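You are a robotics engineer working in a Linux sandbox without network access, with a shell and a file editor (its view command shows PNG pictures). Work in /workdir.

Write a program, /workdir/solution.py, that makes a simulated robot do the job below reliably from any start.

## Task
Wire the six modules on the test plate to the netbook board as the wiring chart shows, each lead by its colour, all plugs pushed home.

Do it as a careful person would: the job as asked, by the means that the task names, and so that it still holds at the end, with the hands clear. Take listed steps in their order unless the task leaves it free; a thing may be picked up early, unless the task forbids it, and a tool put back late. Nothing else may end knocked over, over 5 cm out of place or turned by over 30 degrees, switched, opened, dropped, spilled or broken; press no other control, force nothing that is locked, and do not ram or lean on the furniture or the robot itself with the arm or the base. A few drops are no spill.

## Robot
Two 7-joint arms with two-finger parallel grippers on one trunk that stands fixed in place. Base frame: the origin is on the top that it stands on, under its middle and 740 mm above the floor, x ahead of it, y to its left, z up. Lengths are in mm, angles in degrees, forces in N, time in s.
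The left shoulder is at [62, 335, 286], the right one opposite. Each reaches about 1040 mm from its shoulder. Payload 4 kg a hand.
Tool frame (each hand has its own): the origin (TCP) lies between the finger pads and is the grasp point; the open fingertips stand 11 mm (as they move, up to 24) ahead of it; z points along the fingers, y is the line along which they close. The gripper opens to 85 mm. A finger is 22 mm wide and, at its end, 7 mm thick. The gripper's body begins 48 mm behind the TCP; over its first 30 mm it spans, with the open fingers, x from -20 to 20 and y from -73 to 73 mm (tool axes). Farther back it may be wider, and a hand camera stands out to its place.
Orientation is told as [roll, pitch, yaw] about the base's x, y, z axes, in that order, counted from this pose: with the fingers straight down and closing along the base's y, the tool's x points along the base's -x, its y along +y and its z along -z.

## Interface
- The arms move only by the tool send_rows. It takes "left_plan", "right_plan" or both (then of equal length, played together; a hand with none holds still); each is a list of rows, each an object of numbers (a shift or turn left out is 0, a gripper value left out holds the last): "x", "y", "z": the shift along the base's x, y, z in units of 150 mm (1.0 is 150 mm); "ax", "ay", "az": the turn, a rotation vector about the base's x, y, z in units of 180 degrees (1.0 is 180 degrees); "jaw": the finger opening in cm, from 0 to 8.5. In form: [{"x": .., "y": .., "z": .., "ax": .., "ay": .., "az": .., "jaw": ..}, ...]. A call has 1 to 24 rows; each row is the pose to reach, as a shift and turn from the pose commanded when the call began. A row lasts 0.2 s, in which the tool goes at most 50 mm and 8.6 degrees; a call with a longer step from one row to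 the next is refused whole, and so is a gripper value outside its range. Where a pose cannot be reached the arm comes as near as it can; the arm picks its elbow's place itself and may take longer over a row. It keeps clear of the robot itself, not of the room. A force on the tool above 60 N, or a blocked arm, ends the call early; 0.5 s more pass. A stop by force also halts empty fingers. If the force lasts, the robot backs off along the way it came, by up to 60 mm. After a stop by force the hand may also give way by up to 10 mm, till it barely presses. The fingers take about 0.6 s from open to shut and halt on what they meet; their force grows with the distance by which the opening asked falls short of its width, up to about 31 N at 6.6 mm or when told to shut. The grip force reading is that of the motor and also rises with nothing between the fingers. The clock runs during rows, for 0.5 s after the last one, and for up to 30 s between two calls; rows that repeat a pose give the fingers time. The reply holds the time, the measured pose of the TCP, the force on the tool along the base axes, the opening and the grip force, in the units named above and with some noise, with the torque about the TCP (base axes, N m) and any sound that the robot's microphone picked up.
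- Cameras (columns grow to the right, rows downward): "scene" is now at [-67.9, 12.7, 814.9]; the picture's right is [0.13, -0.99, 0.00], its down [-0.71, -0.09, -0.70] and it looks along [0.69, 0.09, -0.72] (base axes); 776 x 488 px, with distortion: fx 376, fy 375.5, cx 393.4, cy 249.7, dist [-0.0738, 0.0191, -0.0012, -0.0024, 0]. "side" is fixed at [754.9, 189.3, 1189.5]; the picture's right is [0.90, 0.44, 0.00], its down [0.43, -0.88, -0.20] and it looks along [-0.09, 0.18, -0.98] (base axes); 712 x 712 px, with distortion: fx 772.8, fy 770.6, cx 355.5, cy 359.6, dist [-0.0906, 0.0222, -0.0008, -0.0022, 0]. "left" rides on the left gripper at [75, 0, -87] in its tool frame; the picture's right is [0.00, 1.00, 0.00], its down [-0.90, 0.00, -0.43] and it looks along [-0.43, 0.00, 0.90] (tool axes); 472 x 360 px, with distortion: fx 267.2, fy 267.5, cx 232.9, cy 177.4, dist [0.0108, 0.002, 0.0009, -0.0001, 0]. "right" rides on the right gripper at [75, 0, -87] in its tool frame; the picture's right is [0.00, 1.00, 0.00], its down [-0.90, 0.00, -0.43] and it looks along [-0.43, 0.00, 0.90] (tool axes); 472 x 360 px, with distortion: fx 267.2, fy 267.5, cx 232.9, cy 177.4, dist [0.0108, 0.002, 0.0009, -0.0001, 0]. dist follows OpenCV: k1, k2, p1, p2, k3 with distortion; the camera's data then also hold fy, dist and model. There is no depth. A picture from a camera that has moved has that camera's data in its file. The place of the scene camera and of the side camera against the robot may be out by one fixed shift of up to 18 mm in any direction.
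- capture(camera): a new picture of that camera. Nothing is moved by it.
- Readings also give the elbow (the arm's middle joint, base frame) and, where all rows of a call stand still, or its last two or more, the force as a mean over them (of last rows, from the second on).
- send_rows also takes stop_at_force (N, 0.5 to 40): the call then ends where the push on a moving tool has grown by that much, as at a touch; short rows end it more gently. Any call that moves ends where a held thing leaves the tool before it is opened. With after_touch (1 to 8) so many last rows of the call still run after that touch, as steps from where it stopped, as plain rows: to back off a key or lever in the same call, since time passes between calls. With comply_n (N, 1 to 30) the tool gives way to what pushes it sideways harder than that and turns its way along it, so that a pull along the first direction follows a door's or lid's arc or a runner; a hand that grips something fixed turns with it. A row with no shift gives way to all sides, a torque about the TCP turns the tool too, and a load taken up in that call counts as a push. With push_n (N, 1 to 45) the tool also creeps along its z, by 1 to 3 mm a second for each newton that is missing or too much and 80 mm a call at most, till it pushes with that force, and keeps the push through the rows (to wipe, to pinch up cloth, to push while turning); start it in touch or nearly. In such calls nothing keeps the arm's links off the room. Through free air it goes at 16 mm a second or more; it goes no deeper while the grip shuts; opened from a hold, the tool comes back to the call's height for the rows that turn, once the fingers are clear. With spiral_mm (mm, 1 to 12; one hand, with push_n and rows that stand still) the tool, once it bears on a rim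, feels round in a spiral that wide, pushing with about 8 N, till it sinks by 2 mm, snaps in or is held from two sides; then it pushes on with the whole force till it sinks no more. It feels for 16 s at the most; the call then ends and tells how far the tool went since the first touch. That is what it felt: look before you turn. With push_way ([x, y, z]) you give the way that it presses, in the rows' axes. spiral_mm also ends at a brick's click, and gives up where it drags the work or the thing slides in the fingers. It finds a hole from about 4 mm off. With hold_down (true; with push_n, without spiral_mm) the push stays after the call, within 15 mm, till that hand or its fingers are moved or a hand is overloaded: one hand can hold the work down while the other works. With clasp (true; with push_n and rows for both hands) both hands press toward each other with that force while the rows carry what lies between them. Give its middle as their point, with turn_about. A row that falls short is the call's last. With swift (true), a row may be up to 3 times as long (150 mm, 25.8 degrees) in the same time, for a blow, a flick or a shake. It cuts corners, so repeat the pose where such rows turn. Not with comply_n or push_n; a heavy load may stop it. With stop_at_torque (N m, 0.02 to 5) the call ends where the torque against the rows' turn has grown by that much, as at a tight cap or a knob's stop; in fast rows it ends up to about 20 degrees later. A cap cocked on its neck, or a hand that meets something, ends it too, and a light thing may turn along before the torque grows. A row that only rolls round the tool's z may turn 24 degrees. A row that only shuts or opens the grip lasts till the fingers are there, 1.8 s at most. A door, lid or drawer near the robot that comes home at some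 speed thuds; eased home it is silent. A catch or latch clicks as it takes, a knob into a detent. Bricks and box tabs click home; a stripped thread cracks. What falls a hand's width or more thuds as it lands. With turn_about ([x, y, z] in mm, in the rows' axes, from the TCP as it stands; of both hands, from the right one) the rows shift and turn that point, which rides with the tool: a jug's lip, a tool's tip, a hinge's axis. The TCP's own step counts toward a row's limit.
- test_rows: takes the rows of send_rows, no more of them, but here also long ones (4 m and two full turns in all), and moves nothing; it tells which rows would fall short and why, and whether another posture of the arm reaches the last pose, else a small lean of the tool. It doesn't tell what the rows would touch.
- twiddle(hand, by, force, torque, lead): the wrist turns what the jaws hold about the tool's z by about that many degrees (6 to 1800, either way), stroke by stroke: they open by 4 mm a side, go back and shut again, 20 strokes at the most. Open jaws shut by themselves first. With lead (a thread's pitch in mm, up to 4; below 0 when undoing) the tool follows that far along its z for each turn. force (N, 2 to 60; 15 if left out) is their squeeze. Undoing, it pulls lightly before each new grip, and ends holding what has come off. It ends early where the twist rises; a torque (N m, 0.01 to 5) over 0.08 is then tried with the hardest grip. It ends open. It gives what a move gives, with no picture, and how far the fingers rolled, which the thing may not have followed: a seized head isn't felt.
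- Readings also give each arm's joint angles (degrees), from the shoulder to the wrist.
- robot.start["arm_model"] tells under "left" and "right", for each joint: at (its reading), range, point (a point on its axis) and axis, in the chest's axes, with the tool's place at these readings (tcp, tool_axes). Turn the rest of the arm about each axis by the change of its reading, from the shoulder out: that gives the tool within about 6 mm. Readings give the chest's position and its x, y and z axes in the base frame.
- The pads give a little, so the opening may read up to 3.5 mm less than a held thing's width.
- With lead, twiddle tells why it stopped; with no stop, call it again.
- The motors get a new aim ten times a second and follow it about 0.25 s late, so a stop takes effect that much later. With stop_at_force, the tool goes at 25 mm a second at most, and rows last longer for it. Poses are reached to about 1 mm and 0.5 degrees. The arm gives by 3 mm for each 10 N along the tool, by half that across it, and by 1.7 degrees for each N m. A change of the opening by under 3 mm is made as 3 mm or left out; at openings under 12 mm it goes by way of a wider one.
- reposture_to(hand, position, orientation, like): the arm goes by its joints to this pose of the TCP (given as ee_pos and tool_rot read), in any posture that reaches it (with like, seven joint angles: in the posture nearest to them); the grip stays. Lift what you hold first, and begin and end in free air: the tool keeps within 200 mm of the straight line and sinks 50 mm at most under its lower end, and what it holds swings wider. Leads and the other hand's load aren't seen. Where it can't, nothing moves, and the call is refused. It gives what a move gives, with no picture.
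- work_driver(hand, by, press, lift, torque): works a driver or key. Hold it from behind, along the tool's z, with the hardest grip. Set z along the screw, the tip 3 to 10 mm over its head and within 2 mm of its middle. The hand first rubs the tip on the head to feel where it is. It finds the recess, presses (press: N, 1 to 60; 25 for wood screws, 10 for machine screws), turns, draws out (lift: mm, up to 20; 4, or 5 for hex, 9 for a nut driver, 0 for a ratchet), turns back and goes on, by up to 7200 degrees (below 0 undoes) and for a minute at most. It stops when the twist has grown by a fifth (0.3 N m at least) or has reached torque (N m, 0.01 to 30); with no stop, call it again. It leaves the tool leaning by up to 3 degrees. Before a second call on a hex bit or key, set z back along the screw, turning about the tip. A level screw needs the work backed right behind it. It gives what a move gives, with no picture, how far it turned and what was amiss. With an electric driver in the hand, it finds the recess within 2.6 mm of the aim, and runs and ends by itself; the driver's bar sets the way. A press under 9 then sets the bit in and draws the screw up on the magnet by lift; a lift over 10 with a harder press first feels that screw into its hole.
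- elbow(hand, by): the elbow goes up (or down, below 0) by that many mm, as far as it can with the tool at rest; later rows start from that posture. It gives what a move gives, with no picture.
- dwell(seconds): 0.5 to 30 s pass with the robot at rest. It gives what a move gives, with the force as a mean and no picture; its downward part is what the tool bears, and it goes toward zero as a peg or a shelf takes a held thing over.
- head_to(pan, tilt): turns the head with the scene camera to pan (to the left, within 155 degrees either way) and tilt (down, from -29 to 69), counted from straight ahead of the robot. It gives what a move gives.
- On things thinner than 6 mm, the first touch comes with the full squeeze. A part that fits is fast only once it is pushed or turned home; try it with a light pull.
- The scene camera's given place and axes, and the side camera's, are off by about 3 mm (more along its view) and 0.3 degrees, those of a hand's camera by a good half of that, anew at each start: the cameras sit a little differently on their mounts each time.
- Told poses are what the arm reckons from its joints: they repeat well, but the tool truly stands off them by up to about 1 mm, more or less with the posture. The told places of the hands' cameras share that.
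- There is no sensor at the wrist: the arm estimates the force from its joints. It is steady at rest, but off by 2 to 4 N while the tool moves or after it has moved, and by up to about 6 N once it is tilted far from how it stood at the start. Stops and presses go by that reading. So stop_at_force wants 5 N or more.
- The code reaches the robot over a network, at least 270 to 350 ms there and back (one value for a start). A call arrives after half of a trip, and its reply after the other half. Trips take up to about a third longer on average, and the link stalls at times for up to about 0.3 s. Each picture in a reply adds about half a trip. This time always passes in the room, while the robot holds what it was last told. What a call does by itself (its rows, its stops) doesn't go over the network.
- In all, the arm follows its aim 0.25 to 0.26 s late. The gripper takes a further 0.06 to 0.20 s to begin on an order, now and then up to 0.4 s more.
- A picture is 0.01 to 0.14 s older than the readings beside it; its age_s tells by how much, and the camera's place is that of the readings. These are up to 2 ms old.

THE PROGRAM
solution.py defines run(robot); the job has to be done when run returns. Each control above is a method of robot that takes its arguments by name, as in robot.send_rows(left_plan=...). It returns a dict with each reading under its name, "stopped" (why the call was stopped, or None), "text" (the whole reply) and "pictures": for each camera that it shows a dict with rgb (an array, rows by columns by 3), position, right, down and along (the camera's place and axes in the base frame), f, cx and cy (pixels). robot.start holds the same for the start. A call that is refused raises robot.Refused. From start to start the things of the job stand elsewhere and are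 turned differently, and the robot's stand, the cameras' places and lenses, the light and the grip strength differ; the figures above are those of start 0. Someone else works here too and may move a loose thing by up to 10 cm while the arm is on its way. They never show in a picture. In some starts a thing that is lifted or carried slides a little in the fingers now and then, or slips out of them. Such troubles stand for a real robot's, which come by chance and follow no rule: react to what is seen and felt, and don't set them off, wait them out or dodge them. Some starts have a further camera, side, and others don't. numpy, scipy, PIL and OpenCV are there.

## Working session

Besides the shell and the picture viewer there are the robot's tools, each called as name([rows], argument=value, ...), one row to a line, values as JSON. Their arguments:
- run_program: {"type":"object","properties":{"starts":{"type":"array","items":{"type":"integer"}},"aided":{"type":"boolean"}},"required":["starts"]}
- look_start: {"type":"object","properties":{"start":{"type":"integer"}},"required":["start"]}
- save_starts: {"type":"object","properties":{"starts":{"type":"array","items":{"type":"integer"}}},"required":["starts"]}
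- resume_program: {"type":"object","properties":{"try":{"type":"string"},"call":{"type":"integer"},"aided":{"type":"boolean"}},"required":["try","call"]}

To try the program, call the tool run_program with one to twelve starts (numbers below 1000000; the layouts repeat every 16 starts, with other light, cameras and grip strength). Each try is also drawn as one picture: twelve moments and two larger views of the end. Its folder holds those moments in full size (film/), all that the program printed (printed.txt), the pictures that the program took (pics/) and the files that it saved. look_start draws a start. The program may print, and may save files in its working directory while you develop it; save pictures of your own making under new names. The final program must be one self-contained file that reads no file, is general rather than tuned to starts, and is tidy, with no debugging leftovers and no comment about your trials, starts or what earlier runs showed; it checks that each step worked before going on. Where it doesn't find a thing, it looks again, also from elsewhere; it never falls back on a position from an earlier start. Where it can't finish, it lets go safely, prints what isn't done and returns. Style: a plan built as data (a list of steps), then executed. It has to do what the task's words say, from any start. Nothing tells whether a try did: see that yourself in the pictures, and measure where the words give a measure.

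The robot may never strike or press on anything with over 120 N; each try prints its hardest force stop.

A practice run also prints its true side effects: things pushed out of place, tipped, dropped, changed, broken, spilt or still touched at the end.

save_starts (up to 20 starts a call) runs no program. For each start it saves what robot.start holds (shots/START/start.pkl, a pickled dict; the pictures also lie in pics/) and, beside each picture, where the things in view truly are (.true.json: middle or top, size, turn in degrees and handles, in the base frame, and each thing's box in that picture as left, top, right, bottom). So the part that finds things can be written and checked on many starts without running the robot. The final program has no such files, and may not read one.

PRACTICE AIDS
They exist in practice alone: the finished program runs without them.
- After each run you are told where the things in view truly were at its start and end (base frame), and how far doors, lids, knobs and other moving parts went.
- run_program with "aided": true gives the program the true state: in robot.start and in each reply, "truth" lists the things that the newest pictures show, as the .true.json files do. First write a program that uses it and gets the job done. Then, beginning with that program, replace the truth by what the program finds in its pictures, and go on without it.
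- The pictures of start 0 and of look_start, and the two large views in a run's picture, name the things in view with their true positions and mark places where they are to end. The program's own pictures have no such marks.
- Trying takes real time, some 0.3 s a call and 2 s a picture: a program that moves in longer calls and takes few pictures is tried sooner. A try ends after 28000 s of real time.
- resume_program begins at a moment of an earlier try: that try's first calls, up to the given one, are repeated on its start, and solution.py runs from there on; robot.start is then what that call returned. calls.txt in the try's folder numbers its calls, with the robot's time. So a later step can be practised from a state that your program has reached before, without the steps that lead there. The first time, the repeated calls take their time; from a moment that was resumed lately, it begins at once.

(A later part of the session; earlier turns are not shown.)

```bash
cd /workdir && ls && wc -l src/*.py && cat src/a_base.py
```

```text
at.py
base0.py
build.sh
charts.py
dbg.py
dev.py
ds.py
ds_030.pkl
e1.py
e2.py
e3.py
e4.py
e5.py
e6.py
e7.py
ed.py
exp0.py
fake.py
k1.py
k2.py
k3.py
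k4.py
k5.py
k6.py
kin0.py
layouts.pkl
lib.py
ly.py
ly2.py
ly3.py
m1.py
m2.py
m3.py
m4.py
m5.py
off.py
ord.py
pics
runs
sd.py
sh.py
shots
sim.py
smoke.py
solution.py
src
src_030
src_031
src_035
start0
t1.py
t2.py
tb.py
tools.py
trouble_294.pkl
v
w1.py
w10.py
w11.py
w2.py
w3.py
w4.py
w5.py
w6.py
w7.py
w8.py
w9.py
why.py
why2.py
x.py
z.py
  116 src/a_base.py
  336 src/b_see.py
  473 src/c_arm.py
  207 src/d_job.py
  459 src/e_job.py
   65 src/f_run.py
 1656 total
"""Wire the six modules of the test plate to the netbook board, as the wiring chart shows.

The left arm does the work. It finds the plate, reads the chart, and then, lead by lead, picks
one plug up with the fingers slanted along it, lays the other end on a free part of the bench,
pushes the first plug home, and does the same with the second.

Lengths are in mm and angles in degrees. Unless said otherwise, places are in the plate's frame:
the origin is on the bench under the plate's middle, x runs from CAMERA to FAN, y toward the chart.
"""
from collections import namedtuple
from contextlib import contextmanager, suppress
from copy import copy
from functools import lru_cache
from itertools import islice, permutations, product

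import cv2
import numpy as np
from scipy.optimize import least_squares
from scipy.spatial.transform import Rotation

# ---------------------------------------------------------------- the parts

Socket = namedtuple("Socket", "x y kind")
MODULES = {
    "CAMERA": Socket(-100, 72, "flat"), "FAN": Socket(100, 72, "barrel"),
    "SPEAKER": Socket(-100, 0, "jack"), "DRIVE": Socket(100, 0, "flat"),
    "TOUCHPAD": Socket(-100, -72, "flat"), "CHARGER": Socket(100, -72, "barrel"),
}
BOARD = {
    "A": Socket(-32, 58, "barrel"), "B": Socket(32, 58, "barrel"),
    "C": Socket(-32, 0, "flat"), "D": Socket(32, 0, "flat"),
    "E": Socket(-32, -58, "jack"), "F": Socket(32, -58, "flat"),
}
SOCKETS = {**MODULES, **BOARD}
SOCKET_TOP = 30.4
PLATE_HALF, PLATE_TOP = (170, 115), 9
BOARD_HALF, BOARD_TOP = (49, 86), 14
BENCH = (-385, 415, -203, 500)      # the free top round the plate: left, right, front, back

Shape = namedtuple("Shape", "wide thick tip bevel")
SHAPES = {"flat": Shape(17, 9, 9, 0.8), "barrel": Shape(11, 11, 10, 2.0), "jack": Shape(11, 11, 14, 2.0)}
BODY, RELIEF, CABLE = 26, 10, 215   # lengths of a plug's body, of its strain relief and of a cable
SEATED = 42.0                       # height of the body's middle when a plug is home

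HUES = {"red": 0, "orange": 23, "yellow": 47, "green": 137, "blue": 222}
COLOURS = list(HUES) + ["white"]

CHART_SIZE, CHART_LEAN = (420, 300), 60
CHART_SCALE, CHART_MIDDLE = 1.1, 130    # the chart draws the sockets to this scale, this far up

UP = np.array([0.0, 0.0, 1.0])
TOOL_DOWN = np.diag([-1.0, 1.0, -1.0])
CAMERA_PLACE = np.array([75.0, 0.0, -87.0])
CAMERA_AXIS = np.array([-0.431, 0.0, 0.902])


class Trouble(Exception):
    """A step did not work out."""


# ---------------------------------------------------------------- geometry

def turn(axis, degrees):
    c, s = np.cos(np.radians(degrees)), np.sin(np.radians(degrees))
    if axis == "x":
        return np.array([[1, 0, 0], [0, c, -s], [0, s, c]])
    if axis == "y":
        return np.array([[c, 0, s], [0, 1, 0], [-s, 0, c]])
    return np.array([[c, -s, 0], [s, c, 0], [0, 0, 1]])


def way(heading):
    return turn("z", heading)[:, 0]


def bearing(vector):
    return np.degrees(np.arctan2(vector[1], vector[0]))


def wrap(degrees):
    return (degrees + 180) % 360 - 180


def norm(vector):
    return np.linalg.norm(vector, axis=-1)


def mouth(name):
    return np.array([SOCKETS[name].x, SOCKETS[name].y, SOCKET_TOP])


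def ground(place):
    """The height of what a thing lies on: the board, the plate or the bench."""
    levels = (BOARD_HALF, BOARD_TOP), (PLATE_HALF, PLATE_TOP)
    return next((top for half, top in levels if (abs(place[:2]) < half).all()), 0)


class Frame:
    """A frame that stands in the robot's base frame."""

    def __init__(self, origin=(0, 0, 0), axes=np.eye(3)):
        self.origin, self.axes = np.array(origin, float), np.array(axes)

    def inside(self, place, axes):
        return (np.asarray(place, float) - self.origin) @ self.axes, self.axes.T @ axes

    def moved(self, shift, axes):
        return Frame(self.origin + self.axes @ shift, self.axes @ axes)


class Plug(namedtuple("Plug", "middle heading pitch roll")):
    """A loose plug: its body's middle, where its tip points, how far that dips, and its roll."""

    @property
    def axes(self):
        return turn("z", self.heading) @ turn("y", self.pitch) @ turn("x", self.roll)
```

```bash
cd /workdir && cat src/c_arm.py
```

```text
# ---------------------------------------------------------------- the arm

class Pose(namedtuple("Pose", "place heading lean")):
    """A pose of the tool. Its camera is on the side opposite the heading; lean tips the fingers to the heading."""

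    @property
    def axes(self):
        return turn("z", self.heading) @ turn("y", -self.lean) @ TOOL_DOWN

    @classmethod
    def putting(cls, point, place, heading, lean):
        """The pose that has a point of the tool at a place."""
        return cls(place - cls(None, heading, lean).axes @ point, heading, lean)

    @classmethod
    def viewing(cls, target, distance, heading, lean, rise=0):
        """The pose whose camera sees the target so many degrees above the picture's middle."""
        return cls.putting(CAMERA_PLACE + distance * turn("y", rise) @ CAMERA_AXIS, target, heading, lean)

    def at(self, point):
        return self.place + point @ self.axes.T

    def shifted(self, shift):
        return self._replace(place=self.place + shift)


def between(poses, step, turn_step):
    """The poses along a path after its first, no farther apart than the steps."""
    for a, b in zip(poses, poses[1:]):
        swing = np.hypot(b.heading - a.heading, b.lean - a.lean)
        count = int(np.ceil(max(norm(b.place - a.place) / step, swing / turn_step, 1e-6)))
        for share in np.arange(1, count + 1) / count:
            yield Pose(*(x + (y - x) * share for x, y in zip(a, b)))


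Posture = namedtuple("Posture", "wrist elbow margin angles")    # margin: by how many mm the pose is in reach
SWING_BEST, SWING_PLAY = 21, 26     # the elbow's swing from the top toward the front, away from the wall
SWING_FLOOR = 120                   # with the tool below this height the elbow is left alone


class Chain:
    """The arm's joints, in the base frame and in radians."""

    def __init__(self, start):
        model, chest = start["arm_model"]["left"], np.array(start["chest position"])
        self.zero, self.range = np.radians(model["at"]), np.radians(model["range"])
        self.points, self.tcp = model["point"] + chest, model["tcp"] + chest
        self.axes = model["axis"] / norm(np.array(model["axis"]))[:, None]
        self.tool = Rotation.from_matrix(np.transpose(model["tool_axes"])).as_matrix()

    def forward(self, angles):
        """The tool's place and axes, and each joint's place and axis."""
        swings = Rotation.from_rotvec(self.axes * (angles - self.zero)[:, None]).as_matrix()
        total, shift, points, axes = np.eye(3), np.zeros(3), [], []
        for point, axis, swing in zip(self.points, self.axes, swings):
            points.append(total @ point + shift)
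            axes.append(total @ axis)
            total = total @ swing
            shift = points[-1] - total @ point
        return total @ self.tcp + shift, total @ self.tool, np.array(points), np.array(axes)

    def step(self, angles, place, axes, elbow=None):
        """The angles at a pose near by, reached as the robot does it: by the least motion of the joints."""
        for _ in range(3 if elbow is None else 40):
            tcp, tool, points, hinges = self.forward(angles)
            error = np.append((place - tcp) / 300, Rotation.from_matrix(axes @ tool.T).as_rotvec())
            slopes = np.hstack([np.cross(hinges, tcp - points) / 300, hinges])
            if elbow is not None:
                error = np.append(error, (elbow - points[3]) / 1500)
                slopes = np.hstack([slopes, np.cross(hinges, points[3] - points) * (np.arange(7) < 3)[:, None] / 1500])
            change = np.linalg.solve(slopes @ slopes.T + 1e-3 * np.eye(7), slopes @ error)
            angles = np.clip(angles + change / max(1, abs(change).max() / 0.3), *self.range.T)
        return angles

    def spare(self, angles):
        """By how many degrees the joints stay off their ends, and the upper arm off the vertical, where it would flip."""
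        return np.degrees(min(abs(angles[:, None] - self.range).min(), angles[1]))

    def swing(self, angles):
        """How far the elbow is swung from the top, in degrees about the line from shoulder to wrist."""
        shoulder, elbow, wrist = self.forward(angles)[2][1::2]
        out = (wrist - shoulder) / norm(wrist - shoulder)
        up = UP - out * out[2]
        return np.degrees(np.arctan2(np.cross(up, elbow - shoulder) @ out, up @ (elbow - shoulder)))

    def elbow(self, angles, swing):
        """Where the elbow is with another swing."""
        shoulder, elbow, wrist = self.forward(angles)[2][1::2]
        about = (wrist - shoulder) / norm(wrist - shoulder) * (swing - self.swing(angles))
        return shoulder + Rotation.from_rotvec(about, degrees=True).apply(elbow - shoulder)


class Arm:
    """The left arm, commanded and read in the plate's frame."""

    def __init__(self, robot):
        self.robot, self.mount, self.jaw = robot, np.zeros(6), 85
        self.chain = Chain(robot.start)
        shoulder, elbow, wrist = self.chain.points[1::2]
        self.links = norm(elbow - shoulder), norm(wrist - elbow), norm(self.chain.tcp - wrist)
        self.reply, self.sounds = robot.start, ""
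        self.aim = self.told()
        self.use_frame(Frame())

    def told(self):
        angles = Rotation.from_euler("xyz", self.reply["left_tool_rot"], degrees=True)
        return np.array(self.reply["left_ee_pos"], float), angles.as_matrix() @ TOOL_DOWN

    def use_frame(self, frame):
        self.frame = frame
        self.shoulder = frame.inside(self.chain.points[1], np.eye(3))[0]
        self.pose = self.as_pose(*self.aim)

    def as_pose(self, place, axes):
        place, axes = self.frame.inside(place, axes)
        heading = bearing(axes[:, 1]) - 90
        lean = np.degrees(np.arctan2(axes[:, 2] @ way(heading), -axes[2, 2]))
        return self.unwound(Pose(place, heading, lean))

    def unwound(self, pose):
        """The pose with its heading counted as the last joint has to turn."""
        return pose._replace(heading=pose.heading + 360 * round(self.usual(pose)[-1] / 360))

    def usual(self, pose):
        """The wrist and the elbow in the usual posture, with the wrist's bend and the last joint's angle."""
        upper, fore, hand = self.links
        axes = pose.axes
        wrist = pose.place - hand * axes[:, 2]
        span = norm(wrist - self.shoulder)
        out = (wrist - self.shoulder) / span
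        along = min((upper ** 2 - fore ** 2 + span ** 2) / (2 * span), upper)
        front = np.array([out[1], -out[0], 0]) / norm(out[:2])
        aside = np.sin(np.radians(SWING_BEST)) * front + np.cos(np.radians(SWING_BEST)) * np.cross(front, out)
        elbow = self.shoulder + along * out + np.sqrt(upper ** 2 - along ** 2) * aside
        forearm = (wrist - elbow) @ axes
        bend = np.degrees(np.arctan2(norm(forearm[:2]), forearm[2]))
        roll = 180 - pose.heading + bearing(pose.place - self.shoulder)
        return wrist, elbow, bend, roll + wrap(-bearing(forearm) - roll) * min(bend / 30, 1)

    def posture(self, pose):
        wrist, elbow, bend, roll = self.usual(pose)
        span = norm(wrist - self.shoulder)
        margin = min(sum(self.links[:2]) - 12 - span, span - 262, 4 * (113 - bend), 4 * (163 - abs(roll)))
        return Posture(wrist, elbow, margin, None)

    def posture_with(self, pose, angles):
        elbow, wrist = self.frame.inside(self.chain.forward(angles)[2][3::2], np.eye(3))[0]
        return Posture(wrist, elbow, self.posture(pose).margin + 20, angles)

    def foresee(self, last, angles, path):
        """The postures along a path from a pose; None stands where the elbow is to be brought back first."""
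        for pose in path:
            ahead = self.chain.step(angles, *self.in_base(pose))
            play = SWING_PLAY if pose.place[2] > SWING_FLOOR and np.degrees(ahead[1]) > 15 else SWING_PLAY / 2
            if last.place[2] > SWING_FLOOR and abs(self.chain.swing(ahead) - SWING_BEST) > play:
                angles = self.chain.step(angles, *self.in_base(last), elbow=self.chain.elbow(angles, SWING_BEST))
                ahead = self.chain.step(angles, *self.in_base(pose))
                yield last, None
            angles, last = ahead, pose
            yield pose, self.posture_with(pose, angles)

    def reposture(self, angles):
        place, axes = self.aim
        turned = Rotation.from_matrix(axes @ TOOL_DOWN).as_euler("xyz", degrees=True)
        self.reply = self.robot.reposture_to(hand="left", position=place.tolist(), orientation=turned.tolist(),
                                             like=np.degrees(angles).tolist())
        if self.reply["stopped"]:
            self.halt(self.reply["stopped"])

    def tidy(self):
        """Swings the elbow back to its best place, in steps that hardly move the tool."""
        swing = self.chain.swing(self.angles)
        for goal in np.linspace(swing, SWING_BEST, 1 + round(abs(swing - SWING_BEST) / 12))[1:]:
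            self.reposture(self.chain.step(self.angles, *self.aim, elbow=self.chain.elbow(self.angles, goal)))

    def unwind(self, always=False):
        """Takes the usual posture, if the wrist has flipped out of it."""
        usual = np.radians([0, 35, 20, 70, -10, 80, 150 - self.pose.heading])
        usual = self.chain.step(usual, *self.aim, elbow=self.chain.elbow(self.angles, SWING_BEST))
        if always or np.degrees(abs(usual - self.angles)).max() > 45:
            self.reposture(usual)

    def steer(self, poses, speed=200, jaw=None):
        """Moves through the poses, and stops on the way where the elbow would stray."""
        leg, path = [], between([self.pose, *poses], speed / 5.01, min(speed / 23, 7.9))
        for pose, posture in list(self.foresee(self.pose, self.angles, path)):
            if posture:
                leg.append(pose)
                continue
            if leg:
                self.go(*leg, speed=speed, jaw=jaw)
            self.tidy()
            leg = []
        self.go(*leg, speed=speed, jaw=jaw)

    @property
    def actual(self):
        return self.as_pose(*self.told())

    @property
    def angles(self):
        return np.radians(self.reply["left_joint angles"])

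    @property
    def force(self):
        return np.array(self.reply["left_wrist_force"]) @ self.frame.axes

    @property
    def gap(self):
        return self.reply["left_finger_gap"]

    def in_base(self, pose):
        moved = self.frame.moved(pose.place, pose.axes)
        return moved.origin, moved.axes

    def rows(self, poses):
        rows = []
        for place, axes in map(self.in_base, poses):
            swing = Rotation.from_matrix(axes @ self.aim[1].T).as_rotvec(degrees=True)
            values = [*(place - self.aim[0]) / 150, *swing / 180, self.jaw / 10]
            rows.append(dict(zip(("x", "y", "z", "ax", "ay", "az", "jaw"), map(float, values))))
        return rows

    def go(self, *poses, speed=200, jaw=None, rest=1, slack=10):
        """Moves through the poses at so many mm a second, and waits so many rows at the last."""
        self.jaw = self.jaw if jaw is None else jaw
        path = list(between([self.pose, *(poses or [self.pose])], speed / 5, min(speed / 22, 8)))
        path += path[-1:] * rest
        for part in np.array_split(np.arange(len(path)), -(-len(path) // 24)):
            self.reply = self.robot.send_rows(left_plan=self.rows([path[index] for index in part]))
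            self.sounds += "".join(line for line in self.reply["text"].splitlines() if line.startswith("heard"))
            self.pose = path[part[-1]]
            self.aim = self.in_base(self.pose)
            place, axes = self.told()
            askew = np.degrees(Rotation.from_matrix(axes @ self.aim[1].T).magnitude())
            if "leant on" in self.reply["text"]:
                self.halt("the arm leant on something")
            fell_short = "out of reach" in self.reply["text"]
            if self.reply["stopped"] or fell_short or norm(place - self.aim[0]) > slack or askew > 5:
                self.halt(self.reply["stopped"] or "the arm fell short")

    def halt(self, why):
        self.aim, self.pose = self.told(), self.actual
        raise Trouble(why)

    def settle(self, pose, point):
        """Goes to a pose close by and trims it till a point of the tool is in its place."""
        self.go(pose, speed=60, rest=2)
        for _ in range(3):
            error = pose.at(point) - self.placed(point)
            if norm(error) < 0.35:
                break
            self.go(self.pose.shifted(error), speed=60, rest=2)

    def placed(self, point):
        """Where a point of the tool is, by the readings."""
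        place, axes = self.frame.inside(*self.told())
        return place + axes @ point

    def look(self):
        return View(self.robot.capture(camera="left")["pictures"]["left"], self.frame, self.mount)


def finger_end(jaw):
    """How far the fingertips stand ahead of the TCP; they swing back as they open."""
    return np.sqrt(57 ** 2 - (jaw / 2 - 6) ** 2) - 33


@lru_cache
def hand_boxes(jaw):
    """The hand as rounded boxes in the tool's frame, mirrored in y: x, y and z ranges and a radius."""
    side, end = jaw / 2, finger_end(jaw)
    return np.array([
        (-11, 11, side, side + 7, end - 38, end, 0),                    # pad
        (-7, 7, side + 7, side + 14, end - 38, end - 4, 0),             # finger
        (-10, 10, side + 4, side + 26, -40, end - 42, 4),               # finger joint
        (-14, 14, 0, 56 + side / 4, -88, -50, 6),                       # knuckles
        (-12, 12, 0, 14, -150, -118, 26),                               # gripper body
        (0, 0, 0, 0, -320, -190, 48),                                   # wrist
        (30, 62, 0, 35, -172, -138, 12),                                # wrist housing
        (35, 68, 0, 4, -122, -108, 3),                                  # camera stalk
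        (75, 87, 0, 1, -106, -94, 13),                                  # camera
    ], float)


@lru_cache
def hand_corners(jaw):
    return np.array([(*corner, box[6]) for box in hand_boxes(jaw) for side in (1, -1)
                     for corner in product(box[0:2], [side * box[3]], box[4:6])])


def clearance(pose, jaw, balls):
    """The least distance between the hand and some balls (rows of x, y, z and radius)."""
    local = (balls[:, :3] - pose.place) @ pose.axes
    near = (abs(local[:, :2]) < 150).all(1) & (local[:, 2] < 80)
    if not near.any():
        return 50.0
    local, boxes = local[near], hand_boxes(jaw)[:, None]
    local[:, 1] = abs(local[:, 1])
    beyond = np.maximum(boxes[..., 0:6:2] - local, local - boxes[..., 1:6:2])
    distance = norm(np.maximum(beyond, 0)) + np.minimum(beyond.max(-1), 0) - boxes[..., 6] - balls[near, 3]
    return min(distance.min(), 50.0)


# ---------------------------------------------------------------- the room

def balls_at(points, radius):
    points = np.reshape(points, (-1, 3))
    return np.column_stack([points, np.full(len(points), radius)])


def level_gap(balls, points):
    """How near some points come to the balls' middles, seen from above."""
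    return norm(balls[:, None, :2] - np.reshape(points, (-1, 3))[:, :2]).min(initial=np.inf)


def seated_plug(name):
    return np.array([(*mouth(name) + UP * height, radius) for height, radius in ((8, 8), (17, 8), (26, 4), (33, 3))])


def sag(a, b):
    """The rough course of a cable between two seated plugs: it bends over above each and sags between them."""
    share = np.linspace(0, 1, 15)[:, None]
    return (mouth(a) * (1 - share) + mouth(b) * share) * [1, 1, 0] + UP * (72 + 16 * np.cos(2 * np.pi * share))


def trailing(socket, place):
    """The rough course of a cable from a seated plug to one that lies on the bench."""
    share = np.linspace(0.03, 0.6, 14)[:, None]
    height = np.interp(share, (0, 0.05, 0.13, 0.23, 0.4, 0.6), (65, 82, 85, 68, 36, 14))
    return (mouth(socket) * (1 - share) + place * share) * [1, 1, 0] + UP * height


class Room:
    """What the hand has to keep clear of."""

    def __init__(self):
        self.chart, self.wiring, self.seated = None, {}, set()
        self.lying, self.trail, self.failures = {}, np.zeros((0, 3)), []
        fixed = [balls_at(level_grid(mouth(name), 7, 7, SOCKET_TOP - 4), 4) for name in SOCKETS]
        fixed += [balls_at(level_grid((1.36 * x, y), 18, 9, 24), 5) for x, y, _ in MODULES.values()]
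        fixed.append(balls_at(level_grid((0, 28), 10, 10, 18), 4))
        for half, top in ((PLATE_HALF, PLATE_TOP), (BOARD_HALF, BOARD_TOP)):
            slab = level_grid((0, 0), np.subtract(half, 3), 4, top - 4)
            fixed += [balls_at(edge, 3.5) for edge in (slab[0], slab[-1], slab[:, 0], slab[:, -1])]
        fixed.append(balls_at(level_grid((BENCH[0] - 150, 0), (144, 140), 12, 32), 8))
        self.fixed = np.vstack(fixed)

    @contextmanager
    def trying(self, place):
        """Remembers a plug's place if what is tried with it fails."""
        try:
            yield
        except Trouble:
            self.failures.append(place)
            raise

    def ill_luck(self, place):
        """What it costs to try a plug at a place where that has failed before."""
        return (0, 4, np.inf)[min(sum(norm((place - other)[:2]) < 25 for other in self.failures), 2)]

    def chart_gap(self, points):
        """How far points are from the chart and its stand."""
        if self.chart is None:
            return np.full(len(points), np.inf)
        local = (points - [*self.chart[:2], 0]) @ turn("z", self.chart[2])
        across, up, out = (local @ turn("x", CHART_LEAN)).T
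        beyond = np.array([abs(across) - CHART_SIZE[0] / 2, up - CHART_SIZE[1], out]).T
        behind = local[:, 1] - CHART_SIZE[1] * np.cos(np.radians(CHART_LEAN)) - 30
        return np.maximum(norm(np.maximum(beyond, 0)) + np.minimum(beyond.max(1), 0), behind)

    def chart_hides(self, eye, points):
        """Which points lie behind the chart, as seen from somewhere."""
        axes = turn("z", self.chart[2]) @ turn("x", CHART_LEAN)
        eye, points = ((place - [*self.chart[:2], 0]) @ axes for place in (eye, points))
        share = eye[2] / (eye[2] - points[..., 2:] + 1e-9)
        across, up, _ = np.moveaxis(eye + share * (points - eye), -1, 0)
        return (abs(share[..., 0] - 0.5) < 0.5) & (abs(across) < CHART_SIZE[0] / 2 + 6) & (up < CHART_SIZE[1] + 6) & (up > -6)

    def hard(self):
        return np.vstack([self.fixed, *map(seated_plug, self.seated)])

    def cables(self):
        cables = [balls_at(sag(*pair), 4) for pair in self.wiring.values() if self.seated >= set(pair)]
        return np.vstack([balls_at(self.trail, 4), *cables])

    def tall(self):
        """The seated plugs and their cables."""
        return np.vstack([self.cables(), *map(seated_plug, self.seated)])

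    def loose(self, but=None):
        return np.vstack([np.zeros((0, 4))] + [balls for colour, balls in self.lying.items() if colour != but])

    def free(self, points):
        """Which points are over the bare bench."""
        x, y = points[..., 0], points[..., 1]
        on_bench = (x > BENCH[0]) & (x < BENCH[1] - 6) & (y > BENCH[2]) & (y < BENCH[3])
        off_plate = (abs(x) > PLATE_HALF[0]) | (abs(y) > PLATE_HALF[1])
        return on_bench & off_plate & (self.chart_gap(points.reshape(-1, 3)).reshape(x.shape) > 3)

    def free_in(self, view):
        """The test for points that are over the bare bench and in a view's sight."""
        return lambda points: self.free(points) & ~self.chart_hides(view.place, points)

    def gap_at(self, points, colour):
        """How much bare bench is round some points, up to 30 mm."""
        x, y = points[:, 0], points[:, 1]
        gaps = [x - BENCH[0], BENCH[1] - x, y - BENCH[2], self.chart_gap(points),
                np.maximum(abs(x) - PLATE_HALF[0], abs(y) - PLATE_HALF[1])]
        others = self.loose(but=colour)
        return (norm(others[:, None, :2] - points[:, :2]) - others[:, 3:] - 12).min(initial=min(np.min(gaps), 30))

    def room_for(self, pose, jaw, posture, shoulder):
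        """The arm's margin to the chart and the walls; next to the shoulder, the upper arm bulges to its left."""
        wrist, elbow, corners = posture.wrist, posture.elbow, hand_corners(jaw)
        limbs = np.vstack([np.linspace(pose.at(-190 * UP), wrist, 4), np.linspace(wrist, elbow, 6)])
        upper = np.linspace(shoulder, elbow, 15)
        balls = np.vstack([np.column_stack([pose.at(corners[:, :3]), corners[:, 3]]), balls_at(limbs, 48),
                           balls_at(upper[2:7] + 42 * way(bearing(elbow - shoulder) + 90), 58), balls_at(upper[6::2], 72)])
        gaps = np.min([self.chart_gap(balls[:, :3]), BENCH[1] + 12 - balls[:, 0], BENCH[3] + 12 - balls[:, 1]], 0)
        return (gaps - balls[:, 3]).min()


class Router:
    """Finds ways for the hand that keep in reach, clear of the room, and among the allowed poses."""

    def __init__(self, arm, room, jaw, allowed=lambda pose: True):
        self.arm, self.room, self.jaw, self.allowed = arm, room, jaw, allowed
        self.hard, self.cables = room.hard(), room.cables()
        self.chance = np.random.default_rng(int(arm.reply["clock"]))

    def margins(self, pose, posture):
        """How far a pose is from the end of the reach, chart and walls, bench, hard things, cables and the joints' ends."""
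        corners = hand_corners(self.jaw)
        return np.array([posture.margin, self.room.room_for(pose, self.jaw, posture, self.arm.shoulder),
                         (pose.at(corners[:, :3])[:, 2] - corners[:, 3]).min(),
                         clearance(pose, self.jaw, self.hard), clearance(pose, self.jaw, self.cables),
                         np.inf if posture.angles is None else self.arm.chain.spare(posture.angles)])

    def ways(self, vias, target):
        """Paths that pass near some poses; they come no nearer to anything than is usual, or than their ends are."""
        def fine(pose, posture, spare=0):
            return self.allowed(pose) and (self.margins(pose, posture) >= least + spare).all()

        def stand_ins(via):
            for spread in np.linspace(0, 1, 16):
                noises = self.chance.normal(size=(15, 5)) * spread * [110, 110, 50, 50, 30]
                poses = (Pose(via.place + noise[:3], via.heading + noise[3], via.lean + noise[4]) for noise in noises)
                yield from islice((pose for pose in poses if fine(pose, arm.posture(pose), 6)), 1)

        def onward(last, angles, stage):
            if stage == len(stages):
                yield []
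                return
            for pose in list(stages[stage]):
                path = list(between([last, pose], 25, 7))
                if not all(self.allowed(step) and arm.posture(step).margin >= least[0] - 20 for step in path):
                    continue
                for step, posture in arm.foresee(last, angles, path):
                    if posture and not fine(step, posture):
                        break
                else:
                    yield from ([pose, *rest] for rest in onward(pose, posture.angles, stage + 1))
                    stages[stage] = [other for other in stages[stage] if other is not pose or pose is target]

        arm = self.arm
        ends = np.min([self.margins(arm.pose, arm.posture_with(arm.pose, arm.angles)),
                       *(self.margins(pose, arm.posture(pose)) for pose in (arm.pose, target))], 0)
        least = np.minimum(ends - [1, 4, 0.5, 1, 15, 0.3], [0, 12, 20, 8, 8, 2])
        stages = [list(stand_ins(via)) for via in vias] + [[target] * int(arm.posture(target).margin > 0)]
        return onward(arm.pose, arm.angles, 0)
```

```bash
cd /workdir && cat src/d_job.py
```

```text
# ---------------------------------------------------------------- choosing how

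Grip = namedtuple("Grip", "pose jaw slant middle width tip")    # middle, tip: the plug's, in the tool's frame
Entry = namedtuple("Entry", "socket heading")
Lay = namedtuple("Lay", "entry trail overshoot")
FINGER_LOW = 1.2                                                # how far the fingers stay off the bench
BEND_RADIUS = 15
SLANTS = (32, 38, 44, 50)                                       # of the fingers against a plug that is to go in
STEEP_SLANTS = (65, 90, 115)                                    # against one that is only to be laid elsewhere
DETOUR = 12                                                     # the cost of laying a lead elsewhere first
TRAIL_LENGTH = 196                                              # how far from its socket a trailed plug comes to lie
LAY_PATH = ((180, 182), (172, 155), (145, 110), (100, 75), (0, 52))     # the held tip: out from the socket, and up


def plug_axis(slant):
    """A held plug's axis in the tool's frame; it slants from the fingers toward the camera."""
    return turn("y", slant) @ UP


def grip_for(plug, kind, slant, skew=0, play=14):
    """The grip that has the fingers' lower corners beside a plug, turned off its line by skew."""
    width = SHAPES[kind].thick if abs(plug.roll) > 45 else SHAPES[kind].wide
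    square = Pose(None, plug.heading + 180, slant + plug.pitch - 90)
    corner = plug.middle + (9.5 - 22 * np.sin(np.radians(slant))) * plug.axes[:, 0]
    square = Pose.putting([-11, 0, 24], corner - UP * 6, *square[1:])
    corners = square.at(np.array([[-11, 0, 24], [11, 0, 24]]))
    square = square.shifted(UP * max(0, *(ground(corner) + FINGER_LOW - corner[2] for corner in corners)))
    middle = (plug.middle - square.place) @ square.axes
    return Grip(Pose.putting(middle, plug.middle, square.heading + skew, square.lean), width + play + abs(skew) / 2.5,
                slant, middle, width, middle + plug_axis(slant) * (BODY / 2 + SHAPES[kind].tip))


def cable_needed(socket, grip, pose):
    """How much cable it takes from a seated plug to the held one, with the bends at both ends."""
    back = -pose.axes @ plug_axis(grip.slant)
    chord = pose.at(grip.middle) + back * (BODY / 2 + RELIEF) - mouth(socket) * [1, 1, 0] - UP * (SEATED + BODY / 2 + RELIEF)
    bends = np.arccos(np.array([UP, -back]) @ chord / norm(chord))
    return norm(chord) + BEND_RADIUS * (bends - np.sin(bends)).sum()


def lying(place, heading, kind):
    return Plug(place * [1, 1, 0] + UP * SHAPES[kind].thick / 2, heading, 0, 0)


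def landing(lay):
    """How the free end comes to lie; where the hand is turned against the trail, the cable bows."""
    twist, socket = wrap(lay.trail - lay.entry.heading), lay.entry.socket
    place = mouth(socket) + way(lay.trail - twist / 4) * (TRAIL_LENGTH - abs(twist) / 3.5)
    return lying(place, lay.trail + 0.45 * twist, SOCKETS[socket].kind)


def plain_grip(kind, slant, play=14):
    """The grip on a plug that lies flat on the bench."""
    return grip_for(lying(np.array([2 * PLATE_HALF[0], 0, 0]), 0, kind), kind, slant, play=play)


def best(options):
    """The cheapest of some pairs of cost and choice; the choice is None if no cost is finite."""
    return min([(np.inf, None), *options], key=lambda option: option[0])


def cheapest(options, surcharge):
    """Like best, with a further cost for each choice that is worked out only where it can matter."""
    found = np.inf, None
    for cost, choice in sorted(options, key=lambda option: option[0]):
        if cost < found[0] - 0.2:
            found = best([found, (cost + surcharge(choice), choice)])
    return found


def chosen(options):
    cost, choice = best(options)
    if cost == np.inf:
        raise Trouble("the hand has no room")
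    return choice


class Planner:
    """Weighs grips, ways into a socket and places for the free end against the room as it is."""

    def __init__(self, arm, room, colour):
        self.arm, self.room, self.colour = arm, room, colour
        self.kind = SOCKETS[room.wiring[colour][0]].kind
        self.hard, self.cables, self.loose = room.hard(), room.cables(), room.loose(but=colour)

    def upright(self, grip, tip, heading):
        """The pose that has the held plug upright with its tip at a place."""
        return self.arm.unwound(Pose.putting(grip.tip, tip, heading, grip.slant))

    def cost(self, poses, jaw, hard):
        """Infinite for poses out of reach or in touch with something hard; else more, the tighter they are."""
        postures = [self.arm.posture(pose) for pose in poses]
        reach = min(posture.margin for posture in postures)
        if reach < 5:
            return np.inf
        gap = min(min(clearance(pose, jaw, hard), self.room.room_for(pose, jaw, posture, self.arm.shoulder) - 8)
                  for pose, posture in zip(poses, postures))
        brush = max(10 - min(clearance(pose, jaw, self.cables) for pose in poses), 0)
        return np.inf if gap < 1 else max(25 - reach, 0) / 10 + max(8 - gap, 0) / 3 + brush / 10

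    def grip(self, plug, slant, hard):
        options = []
        for skew in (0, 10, -10, 20, -20, 30, -30):
            for play in (14, 9, 6):
                grip = grip_for(plug, self.kind, slant, skew, play)
                grip = grip._replace(pose=self.arm.unwound(grip.pose))
                crowding = sum(max(1 - clearance(grip.pose, jaw, self.loose), 0) for jaw in (grip.jaw, grip.width))
                cost = self.cost([grip.pose, grip.pose.shifted(UP * 60)], grip.jaw, hard) + 2 * crowding
                options.append((cost + (skew / 14) ** 2 + (14 - play) ** 2 / 25, grip))
                if cost < 1 or self.arm.posture(grip.pose).margin < 5:
                    break
            if best(options)[0] < 0.5:
                break
        cost, grip = best(options)
        return cost + self.room.ill_luck(plug.middle), grip

    def first(self, plug):
        """The best grip on a plug of a lead that lies loose, counting what can be done with it next."""
        grips = [(cost + (slant - SLANTS[0]) / 10, grip)
                 for slant in SLANTS + STEEP_SLANTS for cost, grip in [self.grip(plug, slant, self.hard)]]
        return cheapest(grips, lambda grip: min(self.lay(grip)[0], DETOUR))

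    def aside(self, grip):
        """The path that lays a hanging lead out on the bare bench, with the held plug where it is easily gripped."""
        options = []
        for x, y, heading in product(range(-340, 341, 40), range(-140, 261, 40), range(0, 360, 30)):
            plug = lying(np.array([x, y, 0]), heading, self.kind)
            course = plug.middle - np.outer(np.arange(-20, 260, 20), way(heading))
            if not self.room.free(course).all():
                continue
            easy = grip_for(plug, self.kind, SLANTS[0])
            cost = self.cost([self.arm.unwound(easy.pose)], easy.jaw, self.hard) + self.room.ill_luck(plug.middle)
            cost += max(25 - self.room.gap_at(course[:4], self.colour), 0) / 2 + max(15 - self.room.gap_at(course, self.colour), 0) / 8
            down = self.arm.unwound(Pose.putting(grip.middle, plug.middle + UP * 2, heading + 180, grip.slant - 90))
            path = [down.shifted(UP * up - back * way(heading)) for back, up in ((250, 275), (130, 140), (30, 15), (0, 0))]
            path[0] = path[0]._replace(lean=min(down.lean / 2, 0))
            if cost < np.inf:
                options.append((cost + self.cost(path, grip.width + 14, self.hard) + norm(plug.middle - self.arm.pose.place) / 300, path))
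        return chosen(options)

    def entries(self, socket, grip, *beside):
        """The headings with which a held plug can go into a socket, beside plugs yet to come, with their costs."""
        return self.entries_for(socket, grip.slant, grip.width, tuple(grip.tip.round(1)), beside)

    @lru_cache
    def entries_for(self, socket, slant, width, tip, beside):
        headings = range(0, 360, 15)
        if self.kind == "flat":
            headings = (90, 270) if width == SHAPES["flat"].wide else (0, 180)
        hard = np.vstack([self.hard, *map(seated_plug, beside)])
        hard = hard[norm(hard[:, :2] - mouth(socket)[:2]) > 14]
        options = []
        for heading in headings:
            poses = [self.arm.unwound(Pose.putting(np.array(tip), mouth(socket) + UP * height, heading, slant))
                     for height in (-SHAPES[self.kind].tip, 50)]
            options.append((self.cost(poses, width + 10, hard), Entry(socket, heading)))
        return [option for option in options if option[0] < np.inf]

    def second(self, plug, first, socket):
        """The best grip on a plug that trails from a first socket, together with the way into its own."""
        options, hard = [], np.vstack([self.hard, seated_plug(first)])
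        for slant in SLANTS[1:] + SLANTS[:1]:
            slant_cost = max((slant - SLANTS[1]) / 20, (SLANTS[1] - slant) / 3)
            grip_cost, grip = self.grip(plug, slant, hard) if slant_cost < best(options)[0] else (np.inf, None)
            if grip_cost < np.inf:
                grip_cost += max(8 - clearance(grip.pose, grip.jaw, balls_at(trailing(first, plug.middle), 2)), 0) / 6
                cost, entry = cheapest(self.entries(socket, grip, first), lambda entry: abs(
                    self.upright(grip, mouth(socket), entry.heading).heading - grip.pose.heading) / 200)
                options.append((slant_cost + grip_cost + cost, (grip, entry)))
        return best(options)

    def lay_path(self, grip, lay):
        foot = mouth(lay.entry.socket) * [1, 1, 0]
        return [self.upright(grip, foot + way(lay.trail) * (out - lay.overshoot) + UP * up, lay.entry.heading)
                for out, up in LAY_PATH]

    def trails(self, grip):
        """The ways to fill a first socket and trail the other end over the bench, with their costs."""
        tall = self.room.tall()
        for socket in self.room.wiring[self.colour]:
            for trail in range(0, 360, 5):
                crossing = max(25 - level_gap(tall, mouth(socket) + np.outer(np.arange(20, 150, 10), way(trail))), 0) / 4
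                options = []
                for cost, entry in self.entries(socket, grip):
                    twist = abs(wrap(trail - entry.heading)) / (40 if self.kind == "flat" else 60)
                    space = self.space(landing(Lay(entry, trail, 0))) if twist <= 1 else 0
                    cost += crossing + twist ** 2 / 2 + max(22 - space, 0) / 4
                    options += [(cost + (overshoot == 0), Lay(entry, trail, overshoot)) for overshoot in (30, 0) if space > 2]
                yield cheapest(options, lambda lay: self.cost(self.lay_path(grip, lay)[::2], grip.width, self.hard))

    def space(self, plug):
        return self.room.gap_at(plug.middle + np.outer(range(-26, 27, 13), way(plug.heading)), self.colour)

    @lru_cache(512)
    def picking_up(self, lay):
        """What it will cost to take up the trailed end and put it in, even if it strays a little."""
        plug, first = landing(lay), lay.entry.socket
        socket, = set(self.room.wiring[self.colour]) - {first}
        cost = self.second(plug, first, socket)[0]
        strays = [plug._replace(middle=plug.middle + side * way(plug.heading + 90)) for side in (10, -10) if cost < np.inf]
        return cost + sum(np.clip(self.second(stray, first, socket)[0] - cost, 0, 6) for stray in strays) / 3

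    def lay(self, grip):
        """Which socket to fill first, and where to trail the other end."""
        return cheapest(self.trails(grip) if grip.slant in SLANTS else [], self.picking_up)
```

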